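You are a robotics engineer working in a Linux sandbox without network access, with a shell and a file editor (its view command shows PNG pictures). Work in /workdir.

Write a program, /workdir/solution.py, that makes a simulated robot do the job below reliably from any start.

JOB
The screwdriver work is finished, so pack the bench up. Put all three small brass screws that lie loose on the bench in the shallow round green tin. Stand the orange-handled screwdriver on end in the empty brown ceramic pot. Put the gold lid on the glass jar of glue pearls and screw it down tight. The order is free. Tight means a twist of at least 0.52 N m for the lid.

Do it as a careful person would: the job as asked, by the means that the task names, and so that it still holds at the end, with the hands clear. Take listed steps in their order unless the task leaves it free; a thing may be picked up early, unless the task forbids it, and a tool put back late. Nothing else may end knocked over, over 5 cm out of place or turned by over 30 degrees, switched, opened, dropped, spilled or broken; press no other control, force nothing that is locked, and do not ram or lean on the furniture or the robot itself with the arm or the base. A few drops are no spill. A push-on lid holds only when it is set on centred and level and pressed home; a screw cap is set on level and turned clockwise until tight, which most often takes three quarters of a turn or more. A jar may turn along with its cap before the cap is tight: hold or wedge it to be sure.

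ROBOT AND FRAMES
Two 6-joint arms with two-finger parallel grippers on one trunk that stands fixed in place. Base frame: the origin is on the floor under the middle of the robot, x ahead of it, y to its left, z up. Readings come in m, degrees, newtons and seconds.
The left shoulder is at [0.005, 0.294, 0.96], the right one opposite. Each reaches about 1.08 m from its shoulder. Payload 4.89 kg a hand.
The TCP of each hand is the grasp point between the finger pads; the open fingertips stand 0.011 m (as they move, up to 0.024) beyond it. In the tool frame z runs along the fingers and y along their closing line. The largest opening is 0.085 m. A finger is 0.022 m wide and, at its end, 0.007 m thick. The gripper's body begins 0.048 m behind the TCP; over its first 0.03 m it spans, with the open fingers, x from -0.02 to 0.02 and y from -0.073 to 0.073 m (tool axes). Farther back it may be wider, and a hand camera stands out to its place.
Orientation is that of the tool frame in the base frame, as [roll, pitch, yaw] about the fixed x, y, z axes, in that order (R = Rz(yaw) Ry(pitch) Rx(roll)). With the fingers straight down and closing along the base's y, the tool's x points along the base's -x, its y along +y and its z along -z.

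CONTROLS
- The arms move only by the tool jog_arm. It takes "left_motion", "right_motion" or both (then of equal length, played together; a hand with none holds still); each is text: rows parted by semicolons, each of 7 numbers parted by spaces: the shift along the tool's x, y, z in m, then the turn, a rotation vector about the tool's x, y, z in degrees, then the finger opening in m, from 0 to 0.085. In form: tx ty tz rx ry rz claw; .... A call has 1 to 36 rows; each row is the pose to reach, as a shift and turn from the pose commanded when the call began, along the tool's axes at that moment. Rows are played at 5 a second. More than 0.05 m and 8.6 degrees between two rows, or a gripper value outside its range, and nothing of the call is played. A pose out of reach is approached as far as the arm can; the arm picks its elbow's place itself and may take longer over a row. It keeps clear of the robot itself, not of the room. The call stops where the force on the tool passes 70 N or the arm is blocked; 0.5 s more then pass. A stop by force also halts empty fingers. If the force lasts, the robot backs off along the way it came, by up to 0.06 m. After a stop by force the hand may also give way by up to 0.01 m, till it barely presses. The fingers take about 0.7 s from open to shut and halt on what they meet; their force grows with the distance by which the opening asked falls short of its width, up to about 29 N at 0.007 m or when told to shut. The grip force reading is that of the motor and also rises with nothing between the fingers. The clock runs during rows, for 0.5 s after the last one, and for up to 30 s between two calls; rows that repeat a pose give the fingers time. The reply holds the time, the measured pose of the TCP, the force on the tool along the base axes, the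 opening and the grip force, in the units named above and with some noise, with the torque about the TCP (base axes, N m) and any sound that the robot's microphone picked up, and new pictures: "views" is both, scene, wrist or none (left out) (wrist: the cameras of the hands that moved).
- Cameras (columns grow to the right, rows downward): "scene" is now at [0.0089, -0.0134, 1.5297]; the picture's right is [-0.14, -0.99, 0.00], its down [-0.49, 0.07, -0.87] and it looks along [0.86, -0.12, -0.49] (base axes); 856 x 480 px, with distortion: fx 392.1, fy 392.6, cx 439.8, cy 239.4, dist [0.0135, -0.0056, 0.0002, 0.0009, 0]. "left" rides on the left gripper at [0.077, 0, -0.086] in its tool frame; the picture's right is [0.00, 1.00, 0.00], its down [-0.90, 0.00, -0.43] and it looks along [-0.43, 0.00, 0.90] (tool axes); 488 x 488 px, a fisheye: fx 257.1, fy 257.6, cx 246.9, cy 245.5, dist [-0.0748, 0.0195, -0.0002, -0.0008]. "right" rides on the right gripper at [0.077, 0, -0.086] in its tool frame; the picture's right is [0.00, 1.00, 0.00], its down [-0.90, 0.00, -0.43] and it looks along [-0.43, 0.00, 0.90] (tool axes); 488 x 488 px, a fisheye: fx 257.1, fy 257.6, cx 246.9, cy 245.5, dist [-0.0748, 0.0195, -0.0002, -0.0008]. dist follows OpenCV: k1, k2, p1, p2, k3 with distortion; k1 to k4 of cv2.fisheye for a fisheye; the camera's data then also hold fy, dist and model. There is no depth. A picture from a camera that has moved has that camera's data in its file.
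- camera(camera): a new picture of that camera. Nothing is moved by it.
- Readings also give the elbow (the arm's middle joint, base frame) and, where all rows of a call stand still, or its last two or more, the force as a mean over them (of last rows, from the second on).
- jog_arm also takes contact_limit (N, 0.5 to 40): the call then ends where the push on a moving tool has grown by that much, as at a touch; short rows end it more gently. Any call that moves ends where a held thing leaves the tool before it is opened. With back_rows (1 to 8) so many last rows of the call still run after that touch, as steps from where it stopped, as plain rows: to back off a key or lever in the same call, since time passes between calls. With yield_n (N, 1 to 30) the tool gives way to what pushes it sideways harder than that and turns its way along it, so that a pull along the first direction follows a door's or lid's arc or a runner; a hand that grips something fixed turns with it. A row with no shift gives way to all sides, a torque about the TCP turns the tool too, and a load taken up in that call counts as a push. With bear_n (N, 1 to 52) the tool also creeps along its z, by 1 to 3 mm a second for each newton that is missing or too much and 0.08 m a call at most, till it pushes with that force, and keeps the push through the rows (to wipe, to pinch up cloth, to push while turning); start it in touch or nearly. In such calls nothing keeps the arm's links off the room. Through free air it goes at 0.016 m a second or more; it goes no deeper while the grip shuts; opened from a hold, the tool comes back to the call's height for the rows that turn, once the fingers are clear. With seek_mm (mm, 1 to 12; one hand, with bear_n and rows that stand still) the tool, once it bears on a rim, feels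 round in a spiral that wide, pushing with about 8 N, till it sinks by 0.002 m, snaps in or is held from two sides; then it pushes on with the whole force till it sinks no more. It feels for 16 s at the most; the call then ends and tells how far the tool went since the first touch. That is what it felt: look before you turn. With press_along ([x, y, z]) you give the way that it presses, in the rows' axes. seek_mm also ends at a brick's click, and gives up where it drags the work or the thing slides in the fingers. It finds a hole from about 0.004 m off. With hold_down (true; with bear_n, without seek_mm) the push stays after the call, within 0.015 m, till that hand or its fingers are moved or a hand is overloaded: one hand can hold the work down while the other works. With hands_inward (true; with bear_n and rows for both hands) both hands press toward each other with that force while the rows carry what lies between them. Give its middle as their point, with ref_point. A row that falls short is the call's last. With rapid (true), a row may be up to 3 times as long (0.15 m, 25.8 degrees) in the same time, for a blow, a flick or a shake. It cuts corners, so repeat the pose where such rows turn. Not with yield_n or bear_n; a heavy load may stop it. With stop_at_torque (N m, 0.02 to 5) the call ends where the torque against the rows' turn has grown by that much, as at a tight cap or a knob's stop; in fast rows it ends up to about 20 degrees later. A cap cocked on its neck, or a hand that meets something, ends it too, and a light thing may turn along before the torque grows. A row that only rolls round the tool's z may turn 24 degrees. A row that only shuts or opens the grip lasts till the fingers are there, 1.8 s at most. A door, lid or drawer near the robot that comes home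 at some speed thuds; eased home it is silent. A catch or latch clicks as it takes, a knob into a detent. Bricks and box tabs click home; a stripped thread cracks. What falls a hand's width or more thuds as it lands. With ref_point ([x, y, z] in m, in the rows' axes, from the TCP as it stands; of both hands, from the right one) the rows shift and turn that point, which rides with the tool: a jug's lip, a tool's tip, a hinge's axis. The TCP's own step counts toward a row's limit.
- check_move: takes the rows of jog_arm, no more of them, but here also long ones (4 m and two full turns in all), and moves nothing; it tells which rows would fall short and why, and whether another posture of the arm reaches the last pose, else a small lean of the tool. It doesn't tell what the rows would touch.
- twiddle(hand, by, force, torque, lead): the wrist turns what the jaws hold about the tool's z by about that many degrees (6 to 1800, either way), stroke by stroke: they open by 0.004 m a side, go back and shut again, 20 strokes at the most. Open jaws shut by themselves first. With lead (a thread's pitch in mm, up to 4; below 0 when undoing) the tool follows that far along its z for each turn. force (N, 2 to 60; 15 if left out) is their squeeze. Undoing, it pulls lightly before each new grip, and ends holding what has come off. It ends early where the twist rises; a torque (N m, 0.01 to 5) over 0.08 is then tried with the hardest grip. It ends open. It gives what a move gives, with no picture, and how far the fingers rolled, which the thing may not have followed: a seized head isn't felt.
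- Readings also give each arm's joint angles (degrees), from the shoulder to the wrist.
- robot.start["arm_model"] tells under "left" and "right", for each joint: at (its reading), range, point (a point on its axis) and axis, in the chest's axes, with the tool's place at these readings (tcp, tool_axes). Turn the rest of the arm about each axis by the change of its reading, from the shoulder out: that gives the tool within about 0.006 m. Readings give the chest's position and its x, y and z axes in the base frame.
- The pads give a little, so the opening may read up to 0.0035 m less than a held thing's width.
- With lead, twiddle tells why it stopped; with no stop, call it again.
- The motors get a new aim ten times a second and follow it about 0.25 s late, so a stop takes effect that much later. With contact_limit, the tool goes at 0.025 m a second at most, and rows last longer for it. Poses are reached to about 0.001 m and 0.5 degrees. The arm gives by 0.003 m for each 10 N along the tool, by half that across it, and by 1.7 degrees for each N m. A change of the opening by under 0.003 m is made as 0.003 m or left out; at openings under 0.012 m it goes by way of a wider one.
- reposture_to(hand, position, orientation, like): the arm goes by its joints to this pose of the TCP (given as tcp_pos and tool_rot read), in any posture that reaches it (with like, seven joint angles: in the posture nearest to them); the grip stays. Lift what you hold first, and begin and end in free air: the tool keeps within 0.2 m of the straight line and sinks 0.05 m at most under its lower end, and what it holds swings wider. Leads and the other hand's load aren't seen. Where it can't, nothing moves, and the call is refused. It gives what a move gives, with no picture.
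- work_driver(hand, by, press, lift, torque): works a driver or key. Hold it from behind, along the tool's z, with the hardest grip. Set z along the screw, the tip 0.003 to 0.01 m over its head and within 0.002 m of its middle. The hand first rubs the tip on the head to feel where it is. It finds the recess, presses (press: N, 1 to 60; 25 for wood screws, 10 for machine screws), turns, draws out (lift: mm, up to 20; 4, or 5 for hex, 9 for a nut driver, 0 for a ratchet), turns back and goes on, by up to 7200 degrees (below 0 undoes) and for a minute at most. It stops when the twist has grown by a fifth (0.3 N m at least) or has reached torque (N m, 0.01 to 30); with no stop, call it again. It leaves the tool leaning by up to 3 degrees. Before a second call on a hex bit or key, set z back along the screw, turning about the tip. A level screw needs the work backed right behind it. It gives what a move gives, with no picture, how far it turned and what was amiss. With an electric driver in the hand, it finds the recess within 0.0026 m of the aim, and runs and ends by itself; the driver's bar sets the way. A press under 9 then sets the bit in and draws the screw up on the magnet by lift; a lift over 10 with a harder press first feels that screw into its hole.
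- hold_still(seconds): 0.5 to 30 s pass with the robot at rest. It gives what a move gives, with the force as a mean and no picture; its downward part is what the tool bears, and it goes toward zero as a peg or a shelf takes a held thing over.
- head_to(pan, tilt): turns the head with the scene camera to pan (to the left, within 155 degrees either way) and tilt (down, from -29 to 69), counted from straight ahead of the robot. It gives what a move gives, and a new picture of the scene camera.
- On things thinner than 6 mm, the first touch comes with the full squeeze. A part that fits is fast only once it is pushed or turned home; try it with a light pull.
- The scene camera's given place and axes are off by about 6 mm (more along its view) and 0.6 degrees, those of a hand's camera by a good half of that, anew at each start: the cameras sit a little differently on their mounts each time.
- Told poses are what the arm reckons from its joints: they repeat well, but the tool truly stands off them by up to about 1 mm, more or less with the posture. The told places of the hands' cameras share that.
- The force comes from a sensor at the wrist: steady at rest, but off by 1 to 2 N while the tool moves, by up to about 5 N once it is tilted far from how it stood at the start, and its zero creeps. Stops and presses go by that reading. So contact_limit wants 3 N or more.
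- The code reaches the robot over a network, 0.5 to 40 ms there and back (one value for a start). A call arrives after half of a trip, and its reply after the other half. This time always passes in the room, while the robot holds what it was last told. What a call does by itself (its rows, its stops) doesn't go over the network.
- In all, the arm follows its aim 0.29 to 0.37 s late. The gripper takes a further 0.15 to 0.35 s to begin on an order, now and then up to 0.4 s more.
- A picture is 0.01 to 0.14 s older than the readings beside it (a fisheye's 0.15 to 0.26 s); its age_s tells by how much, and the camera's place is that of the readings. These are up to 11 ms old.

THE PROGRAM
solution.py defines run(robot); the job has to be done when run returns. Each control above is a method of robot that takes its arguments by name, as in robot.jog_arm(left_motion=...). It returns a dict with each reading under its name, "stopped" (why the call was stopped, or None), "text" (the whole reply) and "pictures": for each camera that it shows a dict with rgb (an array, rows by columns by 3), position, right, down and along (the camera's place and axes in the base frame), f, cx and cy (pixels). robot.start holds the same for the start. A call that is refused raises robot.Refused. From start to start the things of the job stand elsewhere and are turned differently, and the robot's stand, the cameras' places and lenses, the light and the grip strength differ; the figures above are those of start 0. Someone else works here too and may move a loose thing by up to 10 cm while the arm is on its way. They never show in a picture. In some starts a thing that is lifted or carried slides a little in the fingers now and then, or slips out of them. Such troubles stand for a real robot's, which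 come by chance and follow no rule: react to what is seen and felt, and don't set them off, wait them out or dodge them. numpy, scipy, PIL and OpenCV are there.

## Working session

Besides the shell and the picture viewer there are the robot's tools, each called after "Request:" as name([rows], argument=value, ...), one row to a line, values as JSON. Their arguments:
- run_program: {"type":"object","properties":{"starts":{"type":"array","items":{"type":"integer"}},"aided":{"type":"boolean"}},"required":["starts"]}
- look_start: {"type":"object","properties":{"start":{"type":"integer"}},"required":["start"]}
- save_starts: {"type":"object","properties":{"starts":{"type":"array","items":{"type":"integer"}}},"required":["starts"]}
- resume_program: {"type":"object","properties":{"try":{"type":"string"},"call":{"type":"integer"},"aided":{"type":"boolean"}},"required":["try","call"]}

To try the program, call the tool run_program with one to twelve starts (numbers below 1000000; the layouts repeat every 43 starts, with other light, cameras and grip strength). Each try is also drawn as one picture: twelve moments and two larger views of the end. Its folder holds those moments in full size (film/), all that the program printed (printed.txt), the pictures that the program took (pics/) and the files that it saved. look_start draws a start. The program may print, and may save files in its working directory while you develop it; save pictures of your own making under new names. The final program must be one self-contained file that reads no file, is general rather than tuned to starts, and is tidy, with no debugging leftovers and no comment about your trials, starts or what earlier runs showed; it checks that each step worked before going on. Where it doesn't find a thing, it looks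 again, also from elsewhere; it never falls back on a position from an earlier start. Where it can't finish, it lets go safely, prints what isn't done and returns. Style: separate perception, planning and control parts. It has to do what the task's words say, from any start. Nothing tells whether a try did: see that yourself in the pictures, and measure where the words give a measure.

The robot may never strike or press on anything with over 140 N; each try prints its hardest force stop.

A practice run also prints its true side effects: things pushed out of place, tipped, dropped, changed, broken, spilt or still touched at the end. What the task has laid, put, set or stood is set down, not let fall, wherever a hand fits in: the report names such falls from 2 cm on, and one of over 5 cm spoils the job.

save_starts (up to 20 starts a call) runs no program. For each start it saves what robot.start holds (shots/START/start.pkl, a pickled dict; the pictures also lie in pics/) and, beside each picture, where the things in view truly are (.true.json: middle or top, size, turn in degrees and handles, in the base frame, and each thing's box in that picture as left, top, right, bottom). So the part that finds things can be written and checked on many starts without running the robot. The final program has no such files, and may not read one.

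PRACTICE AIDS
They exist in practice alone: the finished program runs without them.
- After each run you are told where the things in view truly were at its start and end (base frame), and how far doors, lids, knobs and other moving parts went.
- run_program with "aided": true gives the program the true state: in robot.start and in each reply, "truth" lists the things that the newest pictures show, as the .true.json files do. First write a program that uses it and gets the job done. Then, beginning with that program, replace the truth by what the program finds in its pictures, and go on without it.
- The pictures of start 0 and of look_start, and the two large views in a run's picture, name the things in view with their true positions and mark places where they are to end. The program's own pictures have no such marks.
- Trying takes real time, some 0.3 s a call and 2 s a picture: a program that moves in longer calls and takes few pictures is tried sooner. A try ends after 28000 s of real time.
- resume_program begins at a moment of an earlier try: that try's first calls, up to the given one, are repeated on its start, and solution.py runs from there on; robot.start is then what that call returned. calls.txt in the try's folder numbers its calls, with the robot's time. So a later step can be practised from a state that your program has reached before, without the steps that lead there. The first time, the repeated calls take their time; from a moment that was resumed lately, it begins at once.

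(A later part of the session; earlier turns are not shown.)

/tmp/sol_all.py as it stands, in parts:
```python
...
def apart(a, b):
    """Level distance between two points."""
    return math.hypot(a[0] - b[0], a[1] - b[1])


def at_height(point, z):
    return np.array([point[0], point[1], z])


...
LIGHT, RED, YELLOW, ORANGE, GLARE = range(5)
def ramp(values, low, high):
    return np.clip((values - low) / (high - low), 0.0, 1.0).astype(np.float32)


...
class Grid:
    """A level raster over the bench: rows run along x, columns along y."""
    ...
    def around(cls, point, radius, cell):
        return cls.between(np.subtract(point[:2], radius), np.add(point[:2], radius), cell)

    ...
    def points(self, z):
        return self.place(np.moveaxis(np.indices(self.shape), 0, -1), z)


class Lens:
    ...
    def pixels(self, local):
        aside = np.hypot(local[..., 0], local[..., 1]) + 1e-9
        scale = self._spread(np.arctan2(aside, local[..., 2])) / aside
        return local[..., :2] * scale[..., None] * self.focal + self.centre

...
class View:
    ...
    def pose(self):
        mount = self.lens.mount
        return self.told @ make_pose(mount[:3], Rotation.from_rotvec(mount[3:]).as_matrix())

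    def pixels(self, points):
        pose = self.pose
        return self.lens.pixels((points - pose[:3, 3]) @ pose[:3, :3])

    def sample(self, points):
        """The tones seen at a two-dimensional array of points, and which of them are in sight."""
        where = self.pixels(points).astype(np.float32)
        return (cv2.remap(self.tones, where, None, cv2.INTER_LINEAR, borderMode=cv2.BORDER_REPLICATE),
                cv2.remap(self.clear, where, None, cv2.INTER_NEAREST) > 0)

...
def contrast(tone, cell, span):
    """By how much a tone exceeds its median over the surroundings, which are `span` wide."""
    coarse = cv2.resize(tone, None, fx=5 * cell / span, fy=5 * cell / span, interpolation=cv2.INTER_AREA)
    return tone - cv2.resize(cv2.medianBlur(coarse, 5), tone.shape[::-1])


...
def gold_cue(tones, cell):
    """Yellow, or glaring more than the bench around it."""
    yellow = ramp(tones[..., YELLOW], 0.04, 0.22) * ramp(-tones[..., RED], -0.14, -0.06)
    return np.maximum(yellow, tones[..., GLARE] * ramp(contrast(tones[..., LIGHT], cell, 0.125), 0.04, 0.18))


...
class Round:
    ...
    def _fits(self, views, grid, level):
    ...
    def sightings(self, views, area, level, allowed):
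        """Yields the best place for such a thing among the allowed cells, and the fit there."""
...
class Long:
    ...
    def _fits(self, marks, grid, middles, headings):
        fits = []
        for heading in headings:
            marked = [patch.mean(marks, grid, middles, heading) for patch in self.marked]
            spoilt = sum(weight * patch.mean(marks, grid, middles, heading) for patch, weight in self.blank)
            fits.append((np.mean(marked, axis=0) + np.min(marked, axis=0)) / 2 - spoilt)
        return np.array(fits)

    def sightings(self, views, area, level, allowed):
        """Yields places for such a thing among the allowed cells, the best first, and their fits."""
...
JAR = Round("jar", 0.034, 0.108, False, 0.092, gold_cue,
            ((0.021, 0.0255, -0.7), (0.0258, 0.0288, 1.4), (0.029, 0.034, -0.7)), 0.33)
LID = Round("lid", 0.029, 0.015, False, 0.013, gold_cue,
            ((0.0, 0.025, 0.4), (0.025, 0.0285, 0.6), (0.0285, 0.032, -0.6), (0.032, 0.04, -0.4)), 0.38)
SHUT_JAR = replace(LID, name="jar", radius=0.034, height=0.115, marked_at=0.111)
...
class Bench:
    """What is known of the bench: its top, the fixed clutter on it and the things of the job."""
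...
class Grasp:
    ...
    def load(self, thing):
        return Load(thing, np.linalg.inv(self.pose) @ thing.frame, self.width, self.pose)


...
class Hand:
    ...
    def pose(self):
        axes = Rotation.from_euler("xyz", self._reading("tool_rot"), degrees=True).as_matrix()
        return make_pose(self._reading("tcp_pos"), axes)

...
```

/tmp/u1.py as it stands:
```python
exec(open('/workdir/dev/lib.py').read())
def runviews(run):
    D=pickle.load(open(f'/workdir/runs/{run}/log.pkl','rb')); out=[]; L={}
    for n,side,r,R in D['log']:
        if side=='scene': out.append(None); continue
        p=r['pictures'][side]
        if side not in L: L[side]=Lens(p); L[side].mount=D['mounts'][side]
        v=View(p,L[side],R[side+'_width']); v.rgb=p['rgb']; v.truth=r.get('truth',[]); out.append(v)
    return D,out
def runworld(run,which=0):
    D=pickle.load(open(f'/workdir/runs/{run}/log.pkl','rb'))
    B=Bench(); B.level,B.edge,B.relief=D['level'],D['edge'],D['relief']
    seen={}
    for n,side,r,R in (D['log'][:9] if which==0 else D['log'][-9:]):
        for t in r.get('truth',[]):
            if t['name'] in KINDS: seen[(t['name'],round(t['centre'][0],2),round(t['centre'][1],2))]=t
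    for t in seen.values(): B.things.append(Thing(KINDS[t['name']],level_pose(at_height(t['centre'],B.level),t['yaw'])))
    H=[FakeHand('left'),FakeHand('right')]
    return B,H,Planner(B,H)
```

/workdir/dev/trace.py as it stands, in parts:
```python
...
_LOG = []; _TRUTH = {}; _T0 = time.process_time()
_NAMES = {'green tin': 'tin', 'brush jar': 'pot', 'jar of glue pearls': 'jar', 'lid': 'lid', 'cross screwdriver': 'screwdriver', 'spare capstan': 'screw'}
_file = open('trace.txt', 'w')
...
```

View /workdir/dev/v.png

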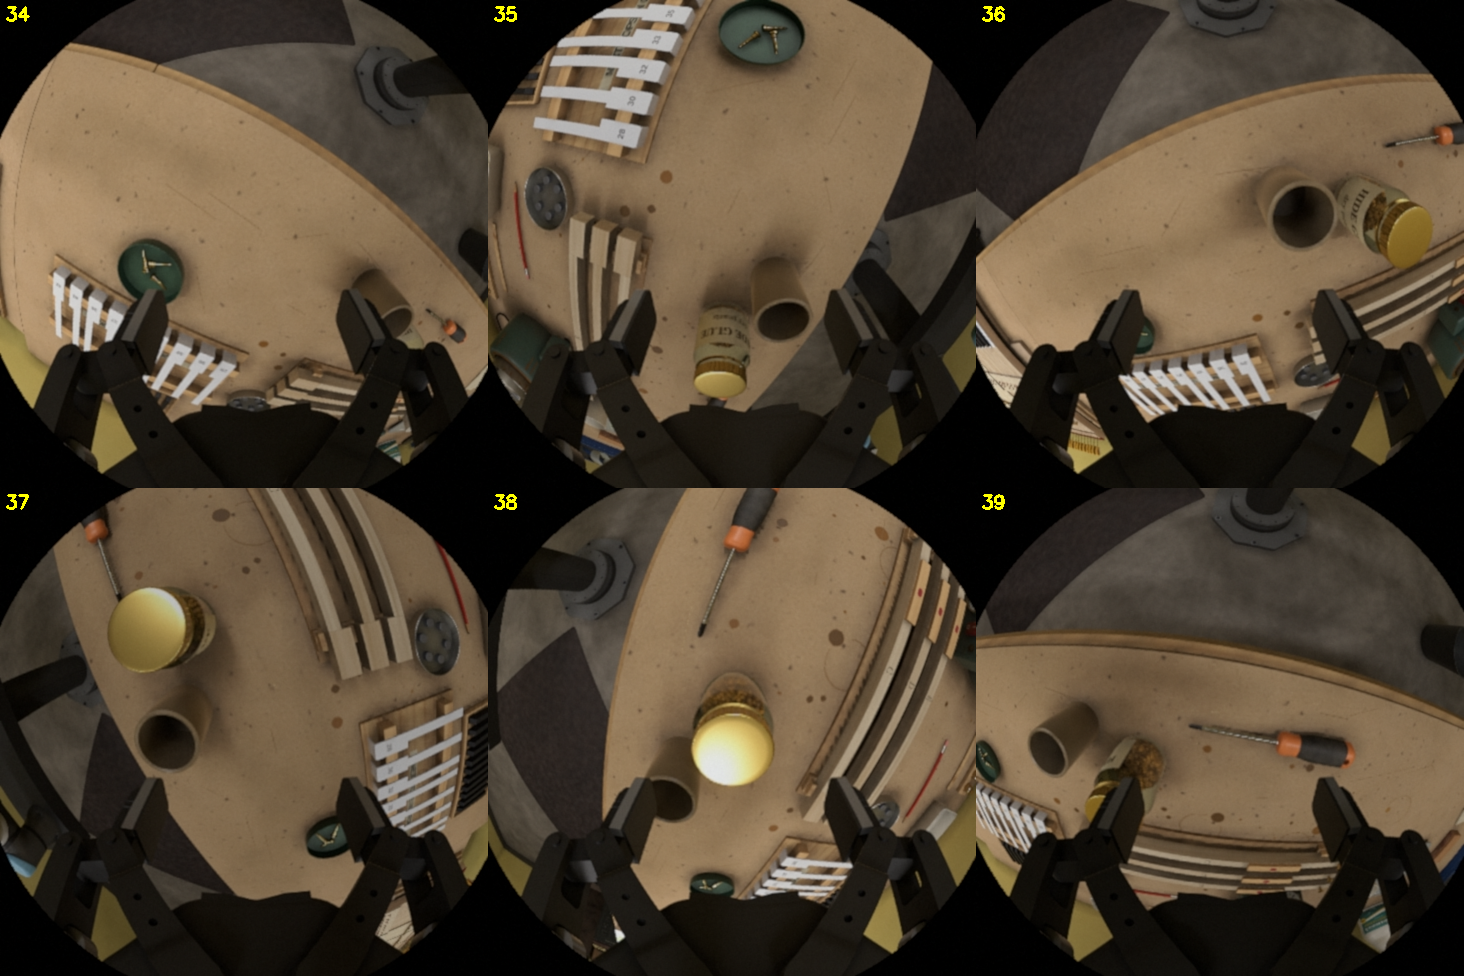

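```bash
cd /workdir && cat > /tmp/y2.py <<'E'
exec(open('/tmp/u1.py').read())
rows=[]
for run,ks in (('035_start50',(36,37,38,55,56)),('035_start59',(31,32,37,38,54)),('035_start91',(44,45,46,47,48))):
    D,V=runviews(run); a=[];b=[]
    for k in ks:
        v=V[k]
        tr=[t['centre'] for w in V[max(k-3,0):k+1] for t in w.truth if t['name']=='jar of glue pearls']
        p=tr[-1] if tr else (0.8,0,0)
        g=Grid.around(p,0.06,0.0004); P=g.points(D['level']+0.111)
        im=cv2.remap(v.rgb[...,::-1],v.pixels(P).astype(np.float32),None,cv2.INTER_LINEAR)
        t,s=v.sample(P); c=cv2.cvtColor((gold_cue(t,g.cell)*s*255).astype(np.uint8),cv2.COLOR_GRAY2BGR)
        f=SHUT_JAR._fits([v],g,D['level'])[130:170,130:170].max()
        for x in (im,c): cv2.circle(x,(150,150),int(0.0285/0.0004),(0,0,255),1)
        cv2.putText(im,f'{k} {f:.2f}',(5,20),0,0.6,(0,255,255),2)
        a.append(im);b.append(c)
    rows+= [np.hstack(a),np.hstack(b)]
cv2.imwrite('/workdir/dev/v.png',np.vstack(rows))
E
OMP_NUM_THREADS=1 python3 /tmp/y2.py
```

```text
(no output)
```

View /workdir/dev/v.png

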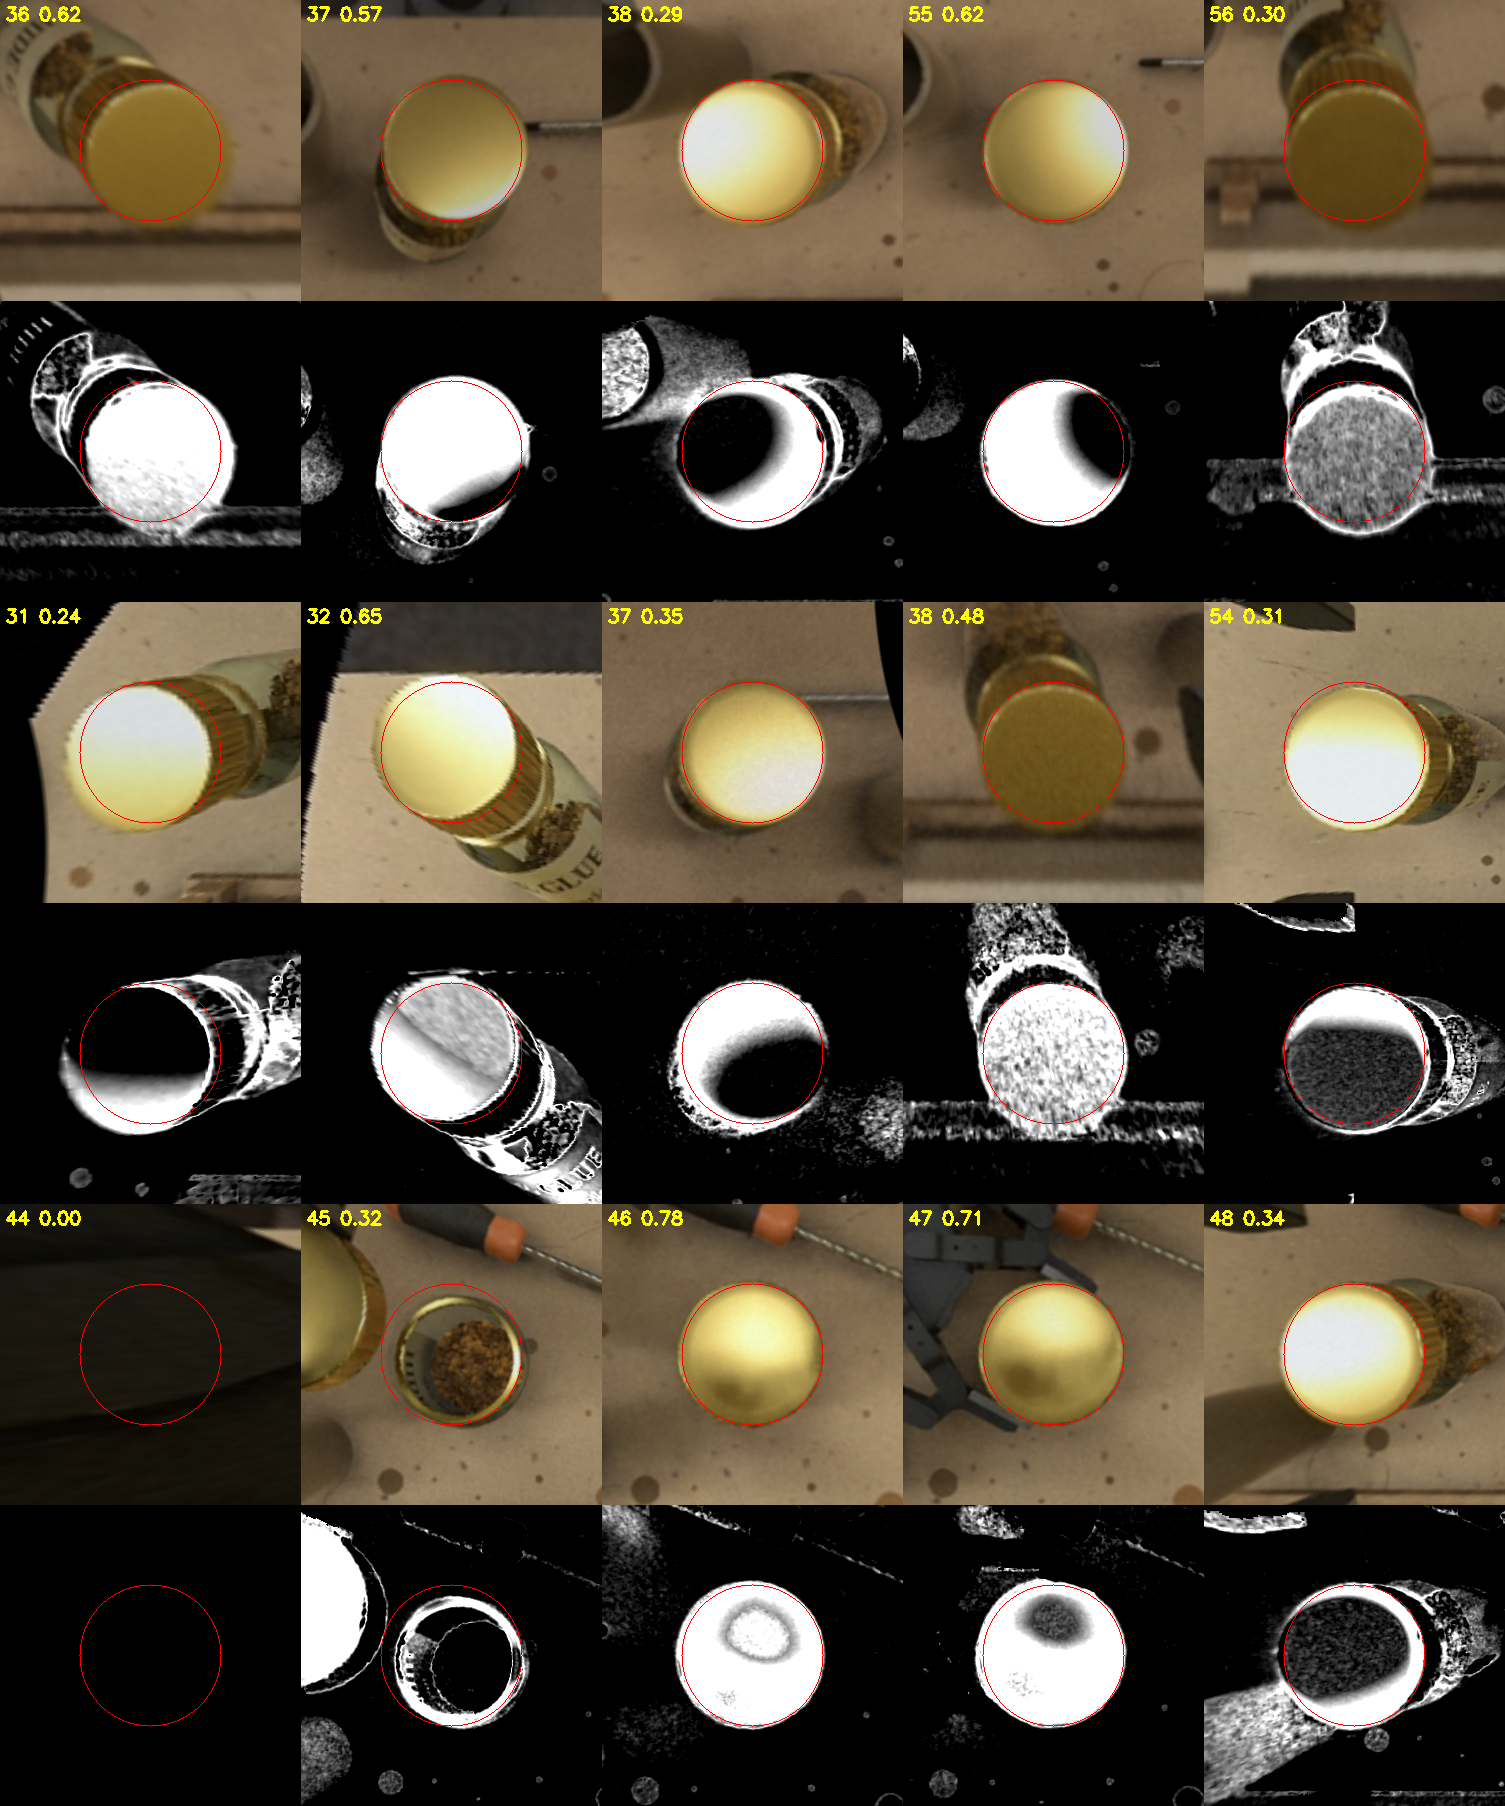

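```bash
cd /workdir && grep -n -A6 "def gold_cue" /tmp/src_031/22_kinds.py; grep -n -B2 -A22 "def tones_of\|class View" /tmp/src_031/20_view.py | head -70; cat /tmp/x1.py; cat /tmp/xx.sh; cat > /tmp/y3.py <<'E'
exec(open('/tmp/u1.py').read())
import glob
for run in sorted(glob.glob('runs/035_*')):
    D=pickle.load(open(run+'/log.pkl','rb')); M={'left':[],'right':[]}
    for n,side,r,R in D['log']:
        if side in M:
            im=cv2.GaussianBlur(r['pictures'][side]['rgb'],(0,0),1.5).reshape(-1,3); M[side].append(np.percentile(im,99.95,axis=0))
    print(run,{s:(np.max(m,axis=0).round().tolist(),np.median(m,axis=0).round().tolist()) for s,m in M.items()})
E
python3 /tmp/y3.py
```

```text
7:def gold_cue(tones, cell):
8-    yellow = ramp(tones[..., 2], 0.04, 0.22) * ramp(-tones[..., 1], -0.14, -0.06)
9-    return np.maximum(yellow, tones[..., 3])
10-
11-
12-def hollow_cue(tones, cell):
13-    """Brown and in deep shade, with the shade's edge brought out."""
88-
89-
90:class View:
91-    """One picture, with the parts masked out that show the robot's own hand.
92-
93-    Three of its tones are log ratios to the bench's colour, which takes out exposure and colour
94-    cast: lighter, redder (red over green) and yellower (green over blue). The fourth marks glare.
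95-    """
96-
97-    def __init__(self, picture, lens, opening):
98-        self.lens = lens
99-        self.told = make_pose(picture["position"], np.column_stack(
100-            [picture["right"], picture["down"], picture["along"]]))
101-        red, green, blue = np.moveaxis(np.log(picture["rgb"].astype(np.float32) + 8.0), -1, 0)
102-        self.clear = np.ones(red.shape, np.uint8)
103-        self._mask_hand(opening)
104-        tones = np.dstack([(red + green + blue) / 3, red - green, green - blue])
105-        wooden = (self.clear > 0) & (red > green + 0.04) & (green > blue + 0.08) & (green > math.log(55))
106-        tones -= np.median(tones[wooden if wooden.any() else self.clear > 0], axis=0)
107-        self.tones = np.dstack([tones, ramp(np.minimum(red, green), math.log(235), math.log(252))])
108-
109-    def _mask_hand(self, opening):
110-        rows, columns = np.indices(self.clear.shape)
111-        self.clear[np.hypot(columns - self.lens.centre[0], rows - self.lens.centre[1]) > IMAGE_CIRCLE] = 0
112-        balls = np.vstack([finger_balls(opening), hand_balls(opening)])
# close-up relocations under changed exposure
exec(open('/workdir/dev/lib.py').read())
import re,os
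NAMES={'tin':'green tin','pot':'brush jar','jar':'jar of glue pearls','lid':'lid','screwdriver':'cross screwdriver','screw':'spare capstan'}
def expose(p,target):
    if not target: return p
    im=p['rgb'].astype(np.float32); q=im[60:300,120:370].reshape(-1,3)
    w=(q[:,0]>=q[:,1])&(q[:,1]>q[:,2]*1.08)&(q[:,1]>47)
    if not w.any(): return p
    g=target/np.median(q[w,2])
    return dict(p,rgb=np.clip(im*g,0,255).round().astype('u1'))
def cases(run):
    D=pickle.load(open(f'/workdir/runs/{run}/log.pkl','rb')); pic=None; out=[]
    lines=open(f'/workdir/runs/{run}/trace.txt').read().split('\n')
    for i,l in enumerate(lines):
        m=re.search(r'camera \w+ pic (\d+)',l)
        if m: pic=int(m[1])
        if l.startswith('relocate'):
            m=re.match(r'  -> (\w+) \((\S+) (\S+) h(\S+)\) fit (\S+) err \((\S+) (\S+)\)',lines[i+1])
            if m and abs(float(m[6]))<6 and abs(float(m[7]))<6: out.append((pic,m[1],np.array([float(m[2]),float(m[3]),D['level']]),float(m[5])))
            elif run=='031_start66' and pic in (27,40): out.append((pic,'jar',np.array([0.6275,0.260,D['level']]),0))
    return D,out
if __name__=='__main__':
    runs=sys.argv[2:]; targets=[int(x) for x in sys.argv[1].split(',')]
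    res=defaultdict(list)
    for run in runs:
        run=os.path.basename(run); D,cs=cases(run); B=Bench(); B.level,B.edge,B.relief=D['level'],D['edge'],D['relief']
        for pic,name,place,fit0 in cs:
            n,side,r,R=D['log'][pic]; p=r['pictures'][side]; L=Lens(p); L.mount=D['mounts'][side]
            kind=KINDS[NAMES[name]]
            if kind is JAR and any(t['name']=='lid' and t['centre'][2]>1.02 and apart(t['centre'],place)<0.01 for t in r['truth']): kind=SHUT_JAR
            label='shut' if kind is SHUT_JAR else name
            if name=='screw' and pic%2: continue
            for t in targets:
                v=View(expose(p,t),L,R[side+'_width'])
                f=B.sight([v],replace(kind,least_fit=0.0) if kind not in(SCREW,DRIVER) else kind,place+[0.002,-0.002,0],0.03 if kind is SCREW else 0.018)
                res[label,t].append((f[0].fit,apart(f[0].place,place)*1e3,run,pic) if f else (0,99,run,pic))
    for (label,t),v in sorted(res.items()):
        fits=np.array([x[0] for x in v]); e=np.array([x[1] for x in v])
        print('%-12s %3d n%3d fit p0/10/50 %.2f %.2f %.2f  shift p50/90/100 %.1f %.1f %.1f'%(label,t,len(v),*np.percentile(fits,[0,10,50]),*np.percentile(e,[50,90,100])),[(x[2][2:],x[3],round(x[0],2),round(x[1],1)) for x in sorted(v) if x[0]<0.42 or x[1]>2.5][:3])
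cd /workdir; (OMP_NUM_THREADS=1 timeout 550 python3 /tmp/x1.py ${1:-0,170,215} runs/031_* > /tmp/x1_a.txt &  OMP_NUM_THREADS=1 timeout 550 python3 /tmp/x1.py ${1:-0,170,215} runs/030_* > /tmp/x1_b.txt; wait); cat /tmp/x1_a.txt /tmp/x1_b.txt | sort -s -k1,2 | grep -E "^(${2:-.})" | cut -c1-190
runs/035_start112 {'left': ([255.0, 255.0, 255.0], [255.0, 254.0, 241.0]), 'right': ([255.0, 255.0, 255.0], [248.0, 246.0, 250.0])}
runs/035_start138 {'left': ([255.0, 255.0, 255.0], [255.0, 254.0, 210.0]), 'right': ([255.0, 255.0, 255.0], [249.0, 247.0, 249.0])}
runs/035_start139 {'left': ([244.0, 235.0, 215.0], [195.0, 181.0, 154.0]), 'right': ([255.0, 254.0, 254.0], [218.0, 210.0, 208.0])}
runs/035_start142 {'left': ([255.0, 255.0, 255.0], [237.0, 225.0, 190.0]), 'right': ([242.0, 242.0, 234.0], [206.0, 210.0, 209.0])}
runs/035_start145 {'left': ([255.0, 255.0, 255.0], [255.0, 254.0, 230.0]), 'right': ([255.0, 255.0, 255.0], [255.0, 255.0, 255.0])}
runs/035_start147 {'left': ([255.0, 255.0, 255.0], [247.0, 240.0, 189.0]), 'right': ([250.0, 247.0, 239.0], [213.0, 212.0, 207.0])}
runs/035_start150 {'left': ([255.0, 255.0, 252.0], [238.0, 240.0, 228.0]), 'right': ([255.0, 255.0, 254.0], [254.0, 252.0, 247.0])}
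runs/035_start151 {'left': ([255.0, 255.0, 255.0], [255.0, 255.0, 243.0]), 'right': ([255.0, 255.0, 255.0], [242.0, 240.0, 239.0])}
runs/035_start50 {'left': ([255.0, 255.0, 255.0], [255.0, 255.0, 254.0]), 'right': ([227.0, 228.0, 226.0], [197.0, 195.0, 191.0])}
runs/035_start59 {'left': ([255.0, 255.0, 255.0], [231.0, 225.0, 210.0]), 'right': ([239.0, 232.0, 234.0], [203.0, 199.0, 198.0])}
runs/035_start66 {'left': ([255.0, 255.0, 255.0], [255.0, 255.0, 255.0]), 'right': ([254.0, 254.0, 254.0], [234.0, 236.0, 234.0])}
runs/035_start91 {'left': ([246.0, 249.0, 239.0], [218.0, 220.0, 180.0]), 'right': ([255.0, 254.0, 254.0], [228.0, 226.0, 222.0])}
```

```bash
cd /workdir && cat dev/lib.py; cat /tmp/x6.py; cat build.sh; ls runs | sed 's/_.*//' | uniq -c | tail -12
```

```text
import glob,pickle,sys,time
src=''.join(open(f).read() for f in sorted(glob.glob('/workdir/src/*.py')))
if 'class Trouble' not in src: src='class Trouble(Exception): pass\n'+src
open('/tmp/sol_all.py','w').write(src)
exec(compile(src,'/tmp/sol_all.py','exec'))
STARTS=sorted(int(f.split('/')[-1][:-4]) for f in glob.glob('/workdir/dev/data/*.pkl'))
def load(i):
    d=pickle.load(open(f'/workdir/dev/data/{i}.pkl','rb')); L={}; V=[]
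    V.append(None)
    for s,p,T in d['views'][1:]:
        L.setdefault(s,Lens(p)); v=View(p,L[s],OPEN); v.side=s; v.rgb=p['rgb']; V.append(v)
    tr={}
    for t in d['truth']: tr.setdefault(t['name'],[]).append(t)
    return V[0],V[1:],tr,d['off']
def topdown(a):
    return np.ascontiguousarray(a[::-1,::-1])
def save(img,name='/workdir/dev/v.png'):
    cv2.imwrite(name,np.clip(img,0,255).astype('u1')[...,::-1] if img.ndim==3 else np.clip(img,0,255).astype('u1'))
def loadc(i):
    sc,V,tr,off=load(i); z,a,b=pickle.load(open('/workdir/dev/mounts.pkl','rb'))[i]
    V[0].lens.mount=a; V[-1].lens.mount=b
    return sc,V,tr,off,z
class FakeHand:
    def __init__(s,side):
        s.side=side; s.arm=Arm(pickle.load(open('/workdir/shots/0/start.pkl','rb')),side); s.joints=PARKED.copy(); s.opening=s.width=OPEN; s.load=None; s.wrist=1
    @property
    def pose(s): return s.arm.poses(s.joints)
KINDS={'green tin':TIN,'brush jar':POT,'jar of glue pearls':JAR,'lid':LID,'cross screwdriver':DRIVER,'spare capstan':SCREW}
LAYOUTS=[i for i in STARTS if i<100]
def world(i):
    B=Bench(); B.level,B.edge,B.relief=pickle.load(open(f'/workdir/dev/benches/{i}.pkl','rb'))
    for t in pickle.load(open(f'/workdir/dev/data/{i}.pkl','rb'))['truth']:
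        if t['name'] in KINDS: B.things.append(Thing(KINDS[t['name']],level_pose(at_height(t['centre'],B.level),t['yaw'])))
    H=[FakeHand('left'),FakeHand('right')]
    return B,H,Planner(B,H)
def describe(T):
    y,l,r=Rotation.from_matrix(T[:3,:3]).as_euler('xyz',degrees=True)[::-1]
    return 'h%d l%d r%d'%(wrap(y-180),round(l),round(wrap(180-r)))
import sys; A=sys.argv[1:]; sys.argv=['x']
exec(open('/tmp/x1.py').read().split("if __name__")[0])
for run in A[1:]:
    run=os.path.basename(run); D=pickle.load(open(f'/workdir/runs/{run}/log.pkl','rb'))
    truth={}
    for n,side,r,R in D['log'][:12]:
        for t in r.get('truth',[]):
            if t['name'] in KINDS: truth[t['name'],round(t['centre'][0],2),round(t['centre'][1],2)]=t
    base=None; ims=[]
    for tg in map(int,A[0].split(',')):
        L={}; V=[]
        for n,side,r,R in D['log'][:12]:
            p=r['pictures'][side]; L.setdefault(side,Lens(p)); V.append(View(expose(p,tg),L[side],R[side+'_width']))
        B=Bench(); B.calibrate(V); B.find_things(V,defaultdict(list),[])
        o=[]
        for th in B.things:
            c=[t for t in truth.values() if KINDS[t['name']].name==th.kind.name]
            e=min([apart(t['centre'],th.place) for t in c]+[9])*1e3
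            o.append('%s %.2f%s'%(th.kind.name[:3] if th.kind is not DRIVER else 'drv',th.fit,' E%.0f'%e if e>4.5 else ''))
        if base is None: base=B.relief
        print(run[4:],tg,'z%.4f e%.3f'%(B.level,B.edge),'|'.join(o),'lost %.2f new %.2f'%(((base>0.01)&(B.relief<base-0.015)).sum()/(base>0.01).sum(),((B.relief>0.01)&(base==0)).sum()/(base>0.01).sum()),flush=True)
        ims.append(topdown(B.relief)*2500)
    cv2.imwrite(f'/tmp/rel_{run}.png',np.hstack(ims))
#!/bin/bash
cd /workdir; cat src/*.py > solution.py
if [ "$1" = dev ]; then cat dev/trace.py >> solution.py; fi
python3 -m pyflakes solution.py 2>/dev/null; python3 -c "import ast;ast.parse(open('/workdir/solution.py').read())"; wc -l solution.py
      1 021
      6 022
      2 023
      4 024
      4 025
     12 026
      8 027
      6 028
     12 029
     12 030
     12 031
     12 035
```

```bash
cd /workdir && cat > /tmp/y4.py <<'E'
# gold cue variants: close-ups (against truth) and surveys (true fit vs best false fit)
import sys; A=sys.argv[1:]
exec(open('/tmp/u1.py').read())
import re,os
def yel(t): return ramp(t[..., YELLOW], 0.04, 0.22) * ramp(-t[..., RED], -0.14, -0.06)
def g_old(t,cell): return np.maximum(yel(t), t[..., GLARE] * ramp(contrast(t[..., LIGHT], cell, 0.125), 0.04, 0.18))
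def g_a(t,cell):
    b=np.minimum(contrast(t[...,LIGHT],cell,0.125),t[...,LIGHT]+0.1)+0.14*t[...,GLARE]
    return np.maximum(yel(t),ramp(b,0.18,0.32))
def g_b(t,cell):
    b=np.minimum(contrast(t[...,LIGHT],cell,0.125),t[...,LIGHT]+0.1)+0.2*t[...,GLARE]
    return np.maximum(yel(t),ramp(b,0.24,0.38))
VAR=dict(old=g_old,a=g_a,b=g_b)
res=defaultdict(list)
for run in A:
    run=os.path.basename(run); D,V=runviews(run); lv=D['level']
    lines=open(f'/workdir/runs/{run}/trace.txt').read().split('\n'); pic=None
    def kind_of(name,tr):
        if name=='lid': return LID
        j=[t for t in tr if t['name']=='jar of glue pearls']
        return SHUT_JAR if j and any(t['name']=='lid' and t['centre'][2]>1.02 and apart(t['centre'],j[0]['centre'])<0.01 for t in tr) else JAR
    for i,l in enumerate(lines):
        m=re.search(r'camera \w+ pic (\d+)',l)
        if m: pic=int(m[1])
        m=re.match('relocate (jar|lid)',l)
        if m:
            v=V[pic]; tr=[t for t in v.truth if t['name']==('lid' if m[1]=='lid' else 'jar of glue pearls')]
            if not tr or apart(tr[0]['centre'],v.pose[:3,3])>0.2: continue
            k=kind_of(m[1],v.truth); p=at_height(tr[0]['centre'],lv); ref=None
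            for n,g in VAR.items():
                area=Grid.around(p,0.078,0.001)
                f,fit=next(replace(k,cue=g).sightings([v],area,lv,np.ones(area.shape,bool)))
                res['close',k.height,n].append((fit,apart(f[:3,3],p)*1e3,run,pic))
        if l.startswith('find_things'):
            vs=V[pic-11:pic+1]; tr=list({t['name']:t for v in vs for t in v.truth}.values()); P=Bench.AREA.points(lv)
            for k in (JAR,SHUT_JAR,LID):
                t=[t for t in tr if t['name']==('lid' if k is LID else 'jar of glue pearls')]
                if not t: continue
                present=(k is LID and t[0]['centre'][2]<0.96) or (k is not LID and kind_of('jar',tr) is k)
                for n,g in VAR.items():
                    F=replace(k,cue=g)._fits(vs,Bench.AREA,lv); d=np.linalg.norm((P-t[0]['centre'])[...,:2],axis=-1)
                    if present: res['true',k.height,n].append((F[d<0.01].max(),0,run,pic))
                    far=np.where(d>0.03,F,0); ix=np.unravel_index(np.argmax(far),F.shape)
                    res['false',k.height,n].append((far.max(),0,run,(pic,*P[ix][:2].round(2).tolist())))
pickle.dump(dict(res),open(f'/tmp/y4_{os.getpid()}.res','wb'))
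E
cat > /tmp/y4r.py <<'E'
import glob,pickle,numpy as np,collections
res=collections.defaultdict(list)
for f in glob.glob('/tmp/y4_*.res'):
    for k,v in pickle.load(open(f,'rb')).items(): res[k]+=v
for k,v in sorted(res.items()):
    fits=np.array([x[0] for x in v]); e=np.array([x[1] for x in v]); w=sorted(v,reverse=k[0]=='false')[:3]
    print(k,len(v),'fit p0/5/50/95/100',np.percentile(fits,[0,5,50,95,100]).round(2),'err',np.percentile(e,[50,90,100]).round(1) if k[0]=='close' else '',[(x[2][1:].replace('start',''),x[3],round(float(x[0]),2)) for x in w])
E
rm -f /tmp/y4_*.res; (OMP_NUM_THREADS=1 timeout 560 python3 /tmp/y4.py runs/035_* & OMP_NUM_THREADS=1 timeout 560 python3 /tmp/y4.py runs/031_* ; wait); python3 /tmp/y4r.py
```

```text
('close', 0.015, 'a') 30 fit p0/5/50/95/100 [0.64 0.69 0.77 0.82 0.83] err [1.6 3.  4.2] [('35_147', 38, 0.64), ('35_147', 70, 0.68), ('31_61', 52, 0.69)]
('close', 0.015, 'b') 30 fit p0/5/50/95/100 [0.64 0.69 0.77 0.82 0.83] err [1.6 3.  4.2] [('35_147', 38, 0.64), ('35_147', 70, 0.68), ('31_61', 52, 0.7)]
('close', 0.015, 'old') 30 fit p0/5/50/95/100 [0.58 0.63 0.75 0.8  0.81] err [1.7 3.3 4.2] [('31_67', 38, 0.58), ('35_147', 38, 0.62), ('31_61', 52, 0.64)]
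('close', 0.108, 'a') 73 fit p0/5/50/95/100 [0.5  0.7  0.93 1.03 1.05] err [1.5 2.8 4.1] [('35_150', 24, 0.5), ('31_64', 40, 0.54), ('31_61', 85, 0.54)]
('close', 0.108, 'b') 73 fit p0/5/50/95/100 [0.5  0.68 0.93 1.03 1.05] err [1.5 2.8 4.2] [('35_150', 24, 0.5), ('31_64', 40, 0.54), ('31_61', 85, 0.54)]
('close', 0.108, 'old') 73 fit p0/5/50/95/100 [0.48 0.61 0.88 1.   1.05] err [1.6 3.  4.4] [('35_150', 24, 0.48), ('31_61', 85, 0.52), ('31_64', 40, 0.52)]
('close', 0.115, 'a') 83 fit p0/5/50/95/100 [0.56 0.6  0.76 0.85 0.9 ] err [1.5 2.8 4.1] [('35_59', 53, 0.56), ('35_50', 59, 0.57), ('35_59', 26, 0.58)]
('close', 0.115, 'b') 83 fit p0/5/50/95/100 [0.56 0.62 0.76 0.85 0.9 ] err [1.5 2.8 4.1] [('35_59', 53, 0.56), ('35_50', 59, 0.59), ('35_59', 26, 0.59)]
('close', 0.115, 'old') 83 fit p0/5/50/95/100 [0.31 0.57 0.73 0.84 0.88] err [1.5 3.2 4.5] [('35_59', 54, 0.31), ('35_91', 48, 0.34), ('35_139', 55, 0.49)]
('false', 0.015, 'a') 64 fit p0/5/50/95/100 [0.2  0.22 0.29 0.36 0.37] err  [('31_66', (79, 0.89, 0.42), 0.37), ('31_66', (64, 0.92, -0.57), 0.37), ('31_66', (97, 1.06, 0.42), 0.36)]
('false', 0.015, 'b') 64 fit p0/5/50/95/100 [0.19 0.21 0.28 0.36 0.37] err  [('31_66', (79, 0.89, 0.42), 0.37), ('31_66', (64, 0.89, 0.42), 0.36), ('31_66', (97, 1.06, 0.42), 0.36)]
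('false', 0.015, 'old') 64 fit p0/5/50/95/100 [0.09 0.09 0.2  0.36 0.38] err  [('31_66', (79, 0.89, 0.42), 0.38), ('31_66', (64, 0.89, 0.42), 0.37), ('35_145', (25, 0.97, -0.54), 0.36)]
('false', 0.108, 'a') 64 fit p0/5/50/95/100 [0.15 0.17 0.24 0.29 0.3 ] err  [('35_147', (11, 0.87, -0.5), 0.3), ('31_66', (79, 0.9, 0.32), 0.29), ('31_51', (11, 0.98, -0.49), 0.29)]
('false', 0.108, 'b') 64 fit p0/5/50/95/100 [0.15 0.18 0.23 0.29 0.3 ] err  [('35_147', (11, 0.87, -0.5), 0.3), ('31_66', (79, 0.9, 0.32), 0.29), ('35_50', (39, 0.89, -0.46), 0.29)]
('false', 0.108, 'old') 64 fit p0/5/50/95/100 [0.09 0.11 0.18 0.33 0.36] err  [('31_66', (64, 0.9, 0.32), 0.36), ('31_66', (79, 0.9, 0.32), 0.35), ('35_66', (11, 0.9, 0.32), 0.35)]
('false', 0.115, 'a') 64 fit p0/5/50/95/100 [0.22 0.27 0.34 0.46 0.49] err  [('31_61', (50, 0.81, 0.52), 0.49), ('31_66', (52, 0.96, 0.39), 0.49), ('31_66', (79, 0.91, 0.47), 0.46)]
('false', 0.115, 'b') 64 fit p0/5/50/95/100 [0.23 0.25 0.33 0.45 0.49] err  [('31_61', (50, 0.81, 0.52), 0.49), ('31_66', (52, 0.96, 0.39), 0.49), ('31_66', (79, 0.91, 0.47), 0.46)]
('false', 0.115, 'old') 64 fit p0/5/50/95/100 [0.19 0.21 0.32 0.47 0.5 ] err  [('31_66', (39, 1.04, 0.32), 0.5), ('31_61', (50, 0.81, 0.52), 0.49), ('31_66', (52, 0.96, 0.39), 0.48)]
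('true', 0.015, 'a') 42 fit p0/5/50/95/100 [0.47 0.61 0.7  0.74 0.75] err  [('35_66', 11, 0.47), ('31_66', 11, 0.47), ('35_151', 49, 0.61)]
('true', 0.015, 'b') 42 fit p0/5/50/95/100 [0.47 0.61 0.7  0.74 0.75] err  [('35_66', 11, 0.47), ('31_66', 11, 0.47), ('35_151', 49, 0.61)]
('true', 0.015, 'old') 42 fit p0/5/50/95/100 [0.47 0.58 0.67 0.72 0.73] err  [('35_66', 11, 0.47), ('31_66', 11, 0.48), ('31_54', 11, 0.58)]
('true', 0.108, 'a') 42 fit p0/5/50/95/100 [0.58 0.63 0.73 0.87 0.93] err  [('35_151', 49, 0.58), ('35_66', 11, 0.63), ('35_145', 49, 0.63)]
('true', 0.108, 'b') 42 fit p0/5/50/95/100 [0.59 0.63 0.72 0.87 0.92] err  [('35_151', 49, 0.59), ('35_145', 49, 0.63), ('35_66', 11, 0.63)]
('true', 0.108, 'old') 42 fit p0/5/50/95/100 [0.54 0.54 0.68 0.8  0.9 ] err  [('35_91', 11, 0.54), ('35_139', 11, 0.54), ('35_91', 29, 0.54)]
('true', 0.115, 'a') 22 fit p0/5/50/95/100 [0.41 0.41 0.57 0.71 0.72] err  [('31_66', 39, 0.41), ('31_66', 110, 0.41), ('31_66', 97, 0.42)]
('true', 0.115, 'b') 22 fit p0/5/50/95/100 [0.41 0.41 0.59 0.72 0.72] err  [('31_66', 39, 0.41), ('31_66', 110, 0.41), ('31_66', 97, 0.42)]
('true', 0.115, 'old') 22 fit p0/5/50/95/100 [0.36 0.37 0.55 0.69 0.69] err  [('35_59', 38, 0.36), ('35_50', 39, 0.37), ('31_66', 52, 0.44)]
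```

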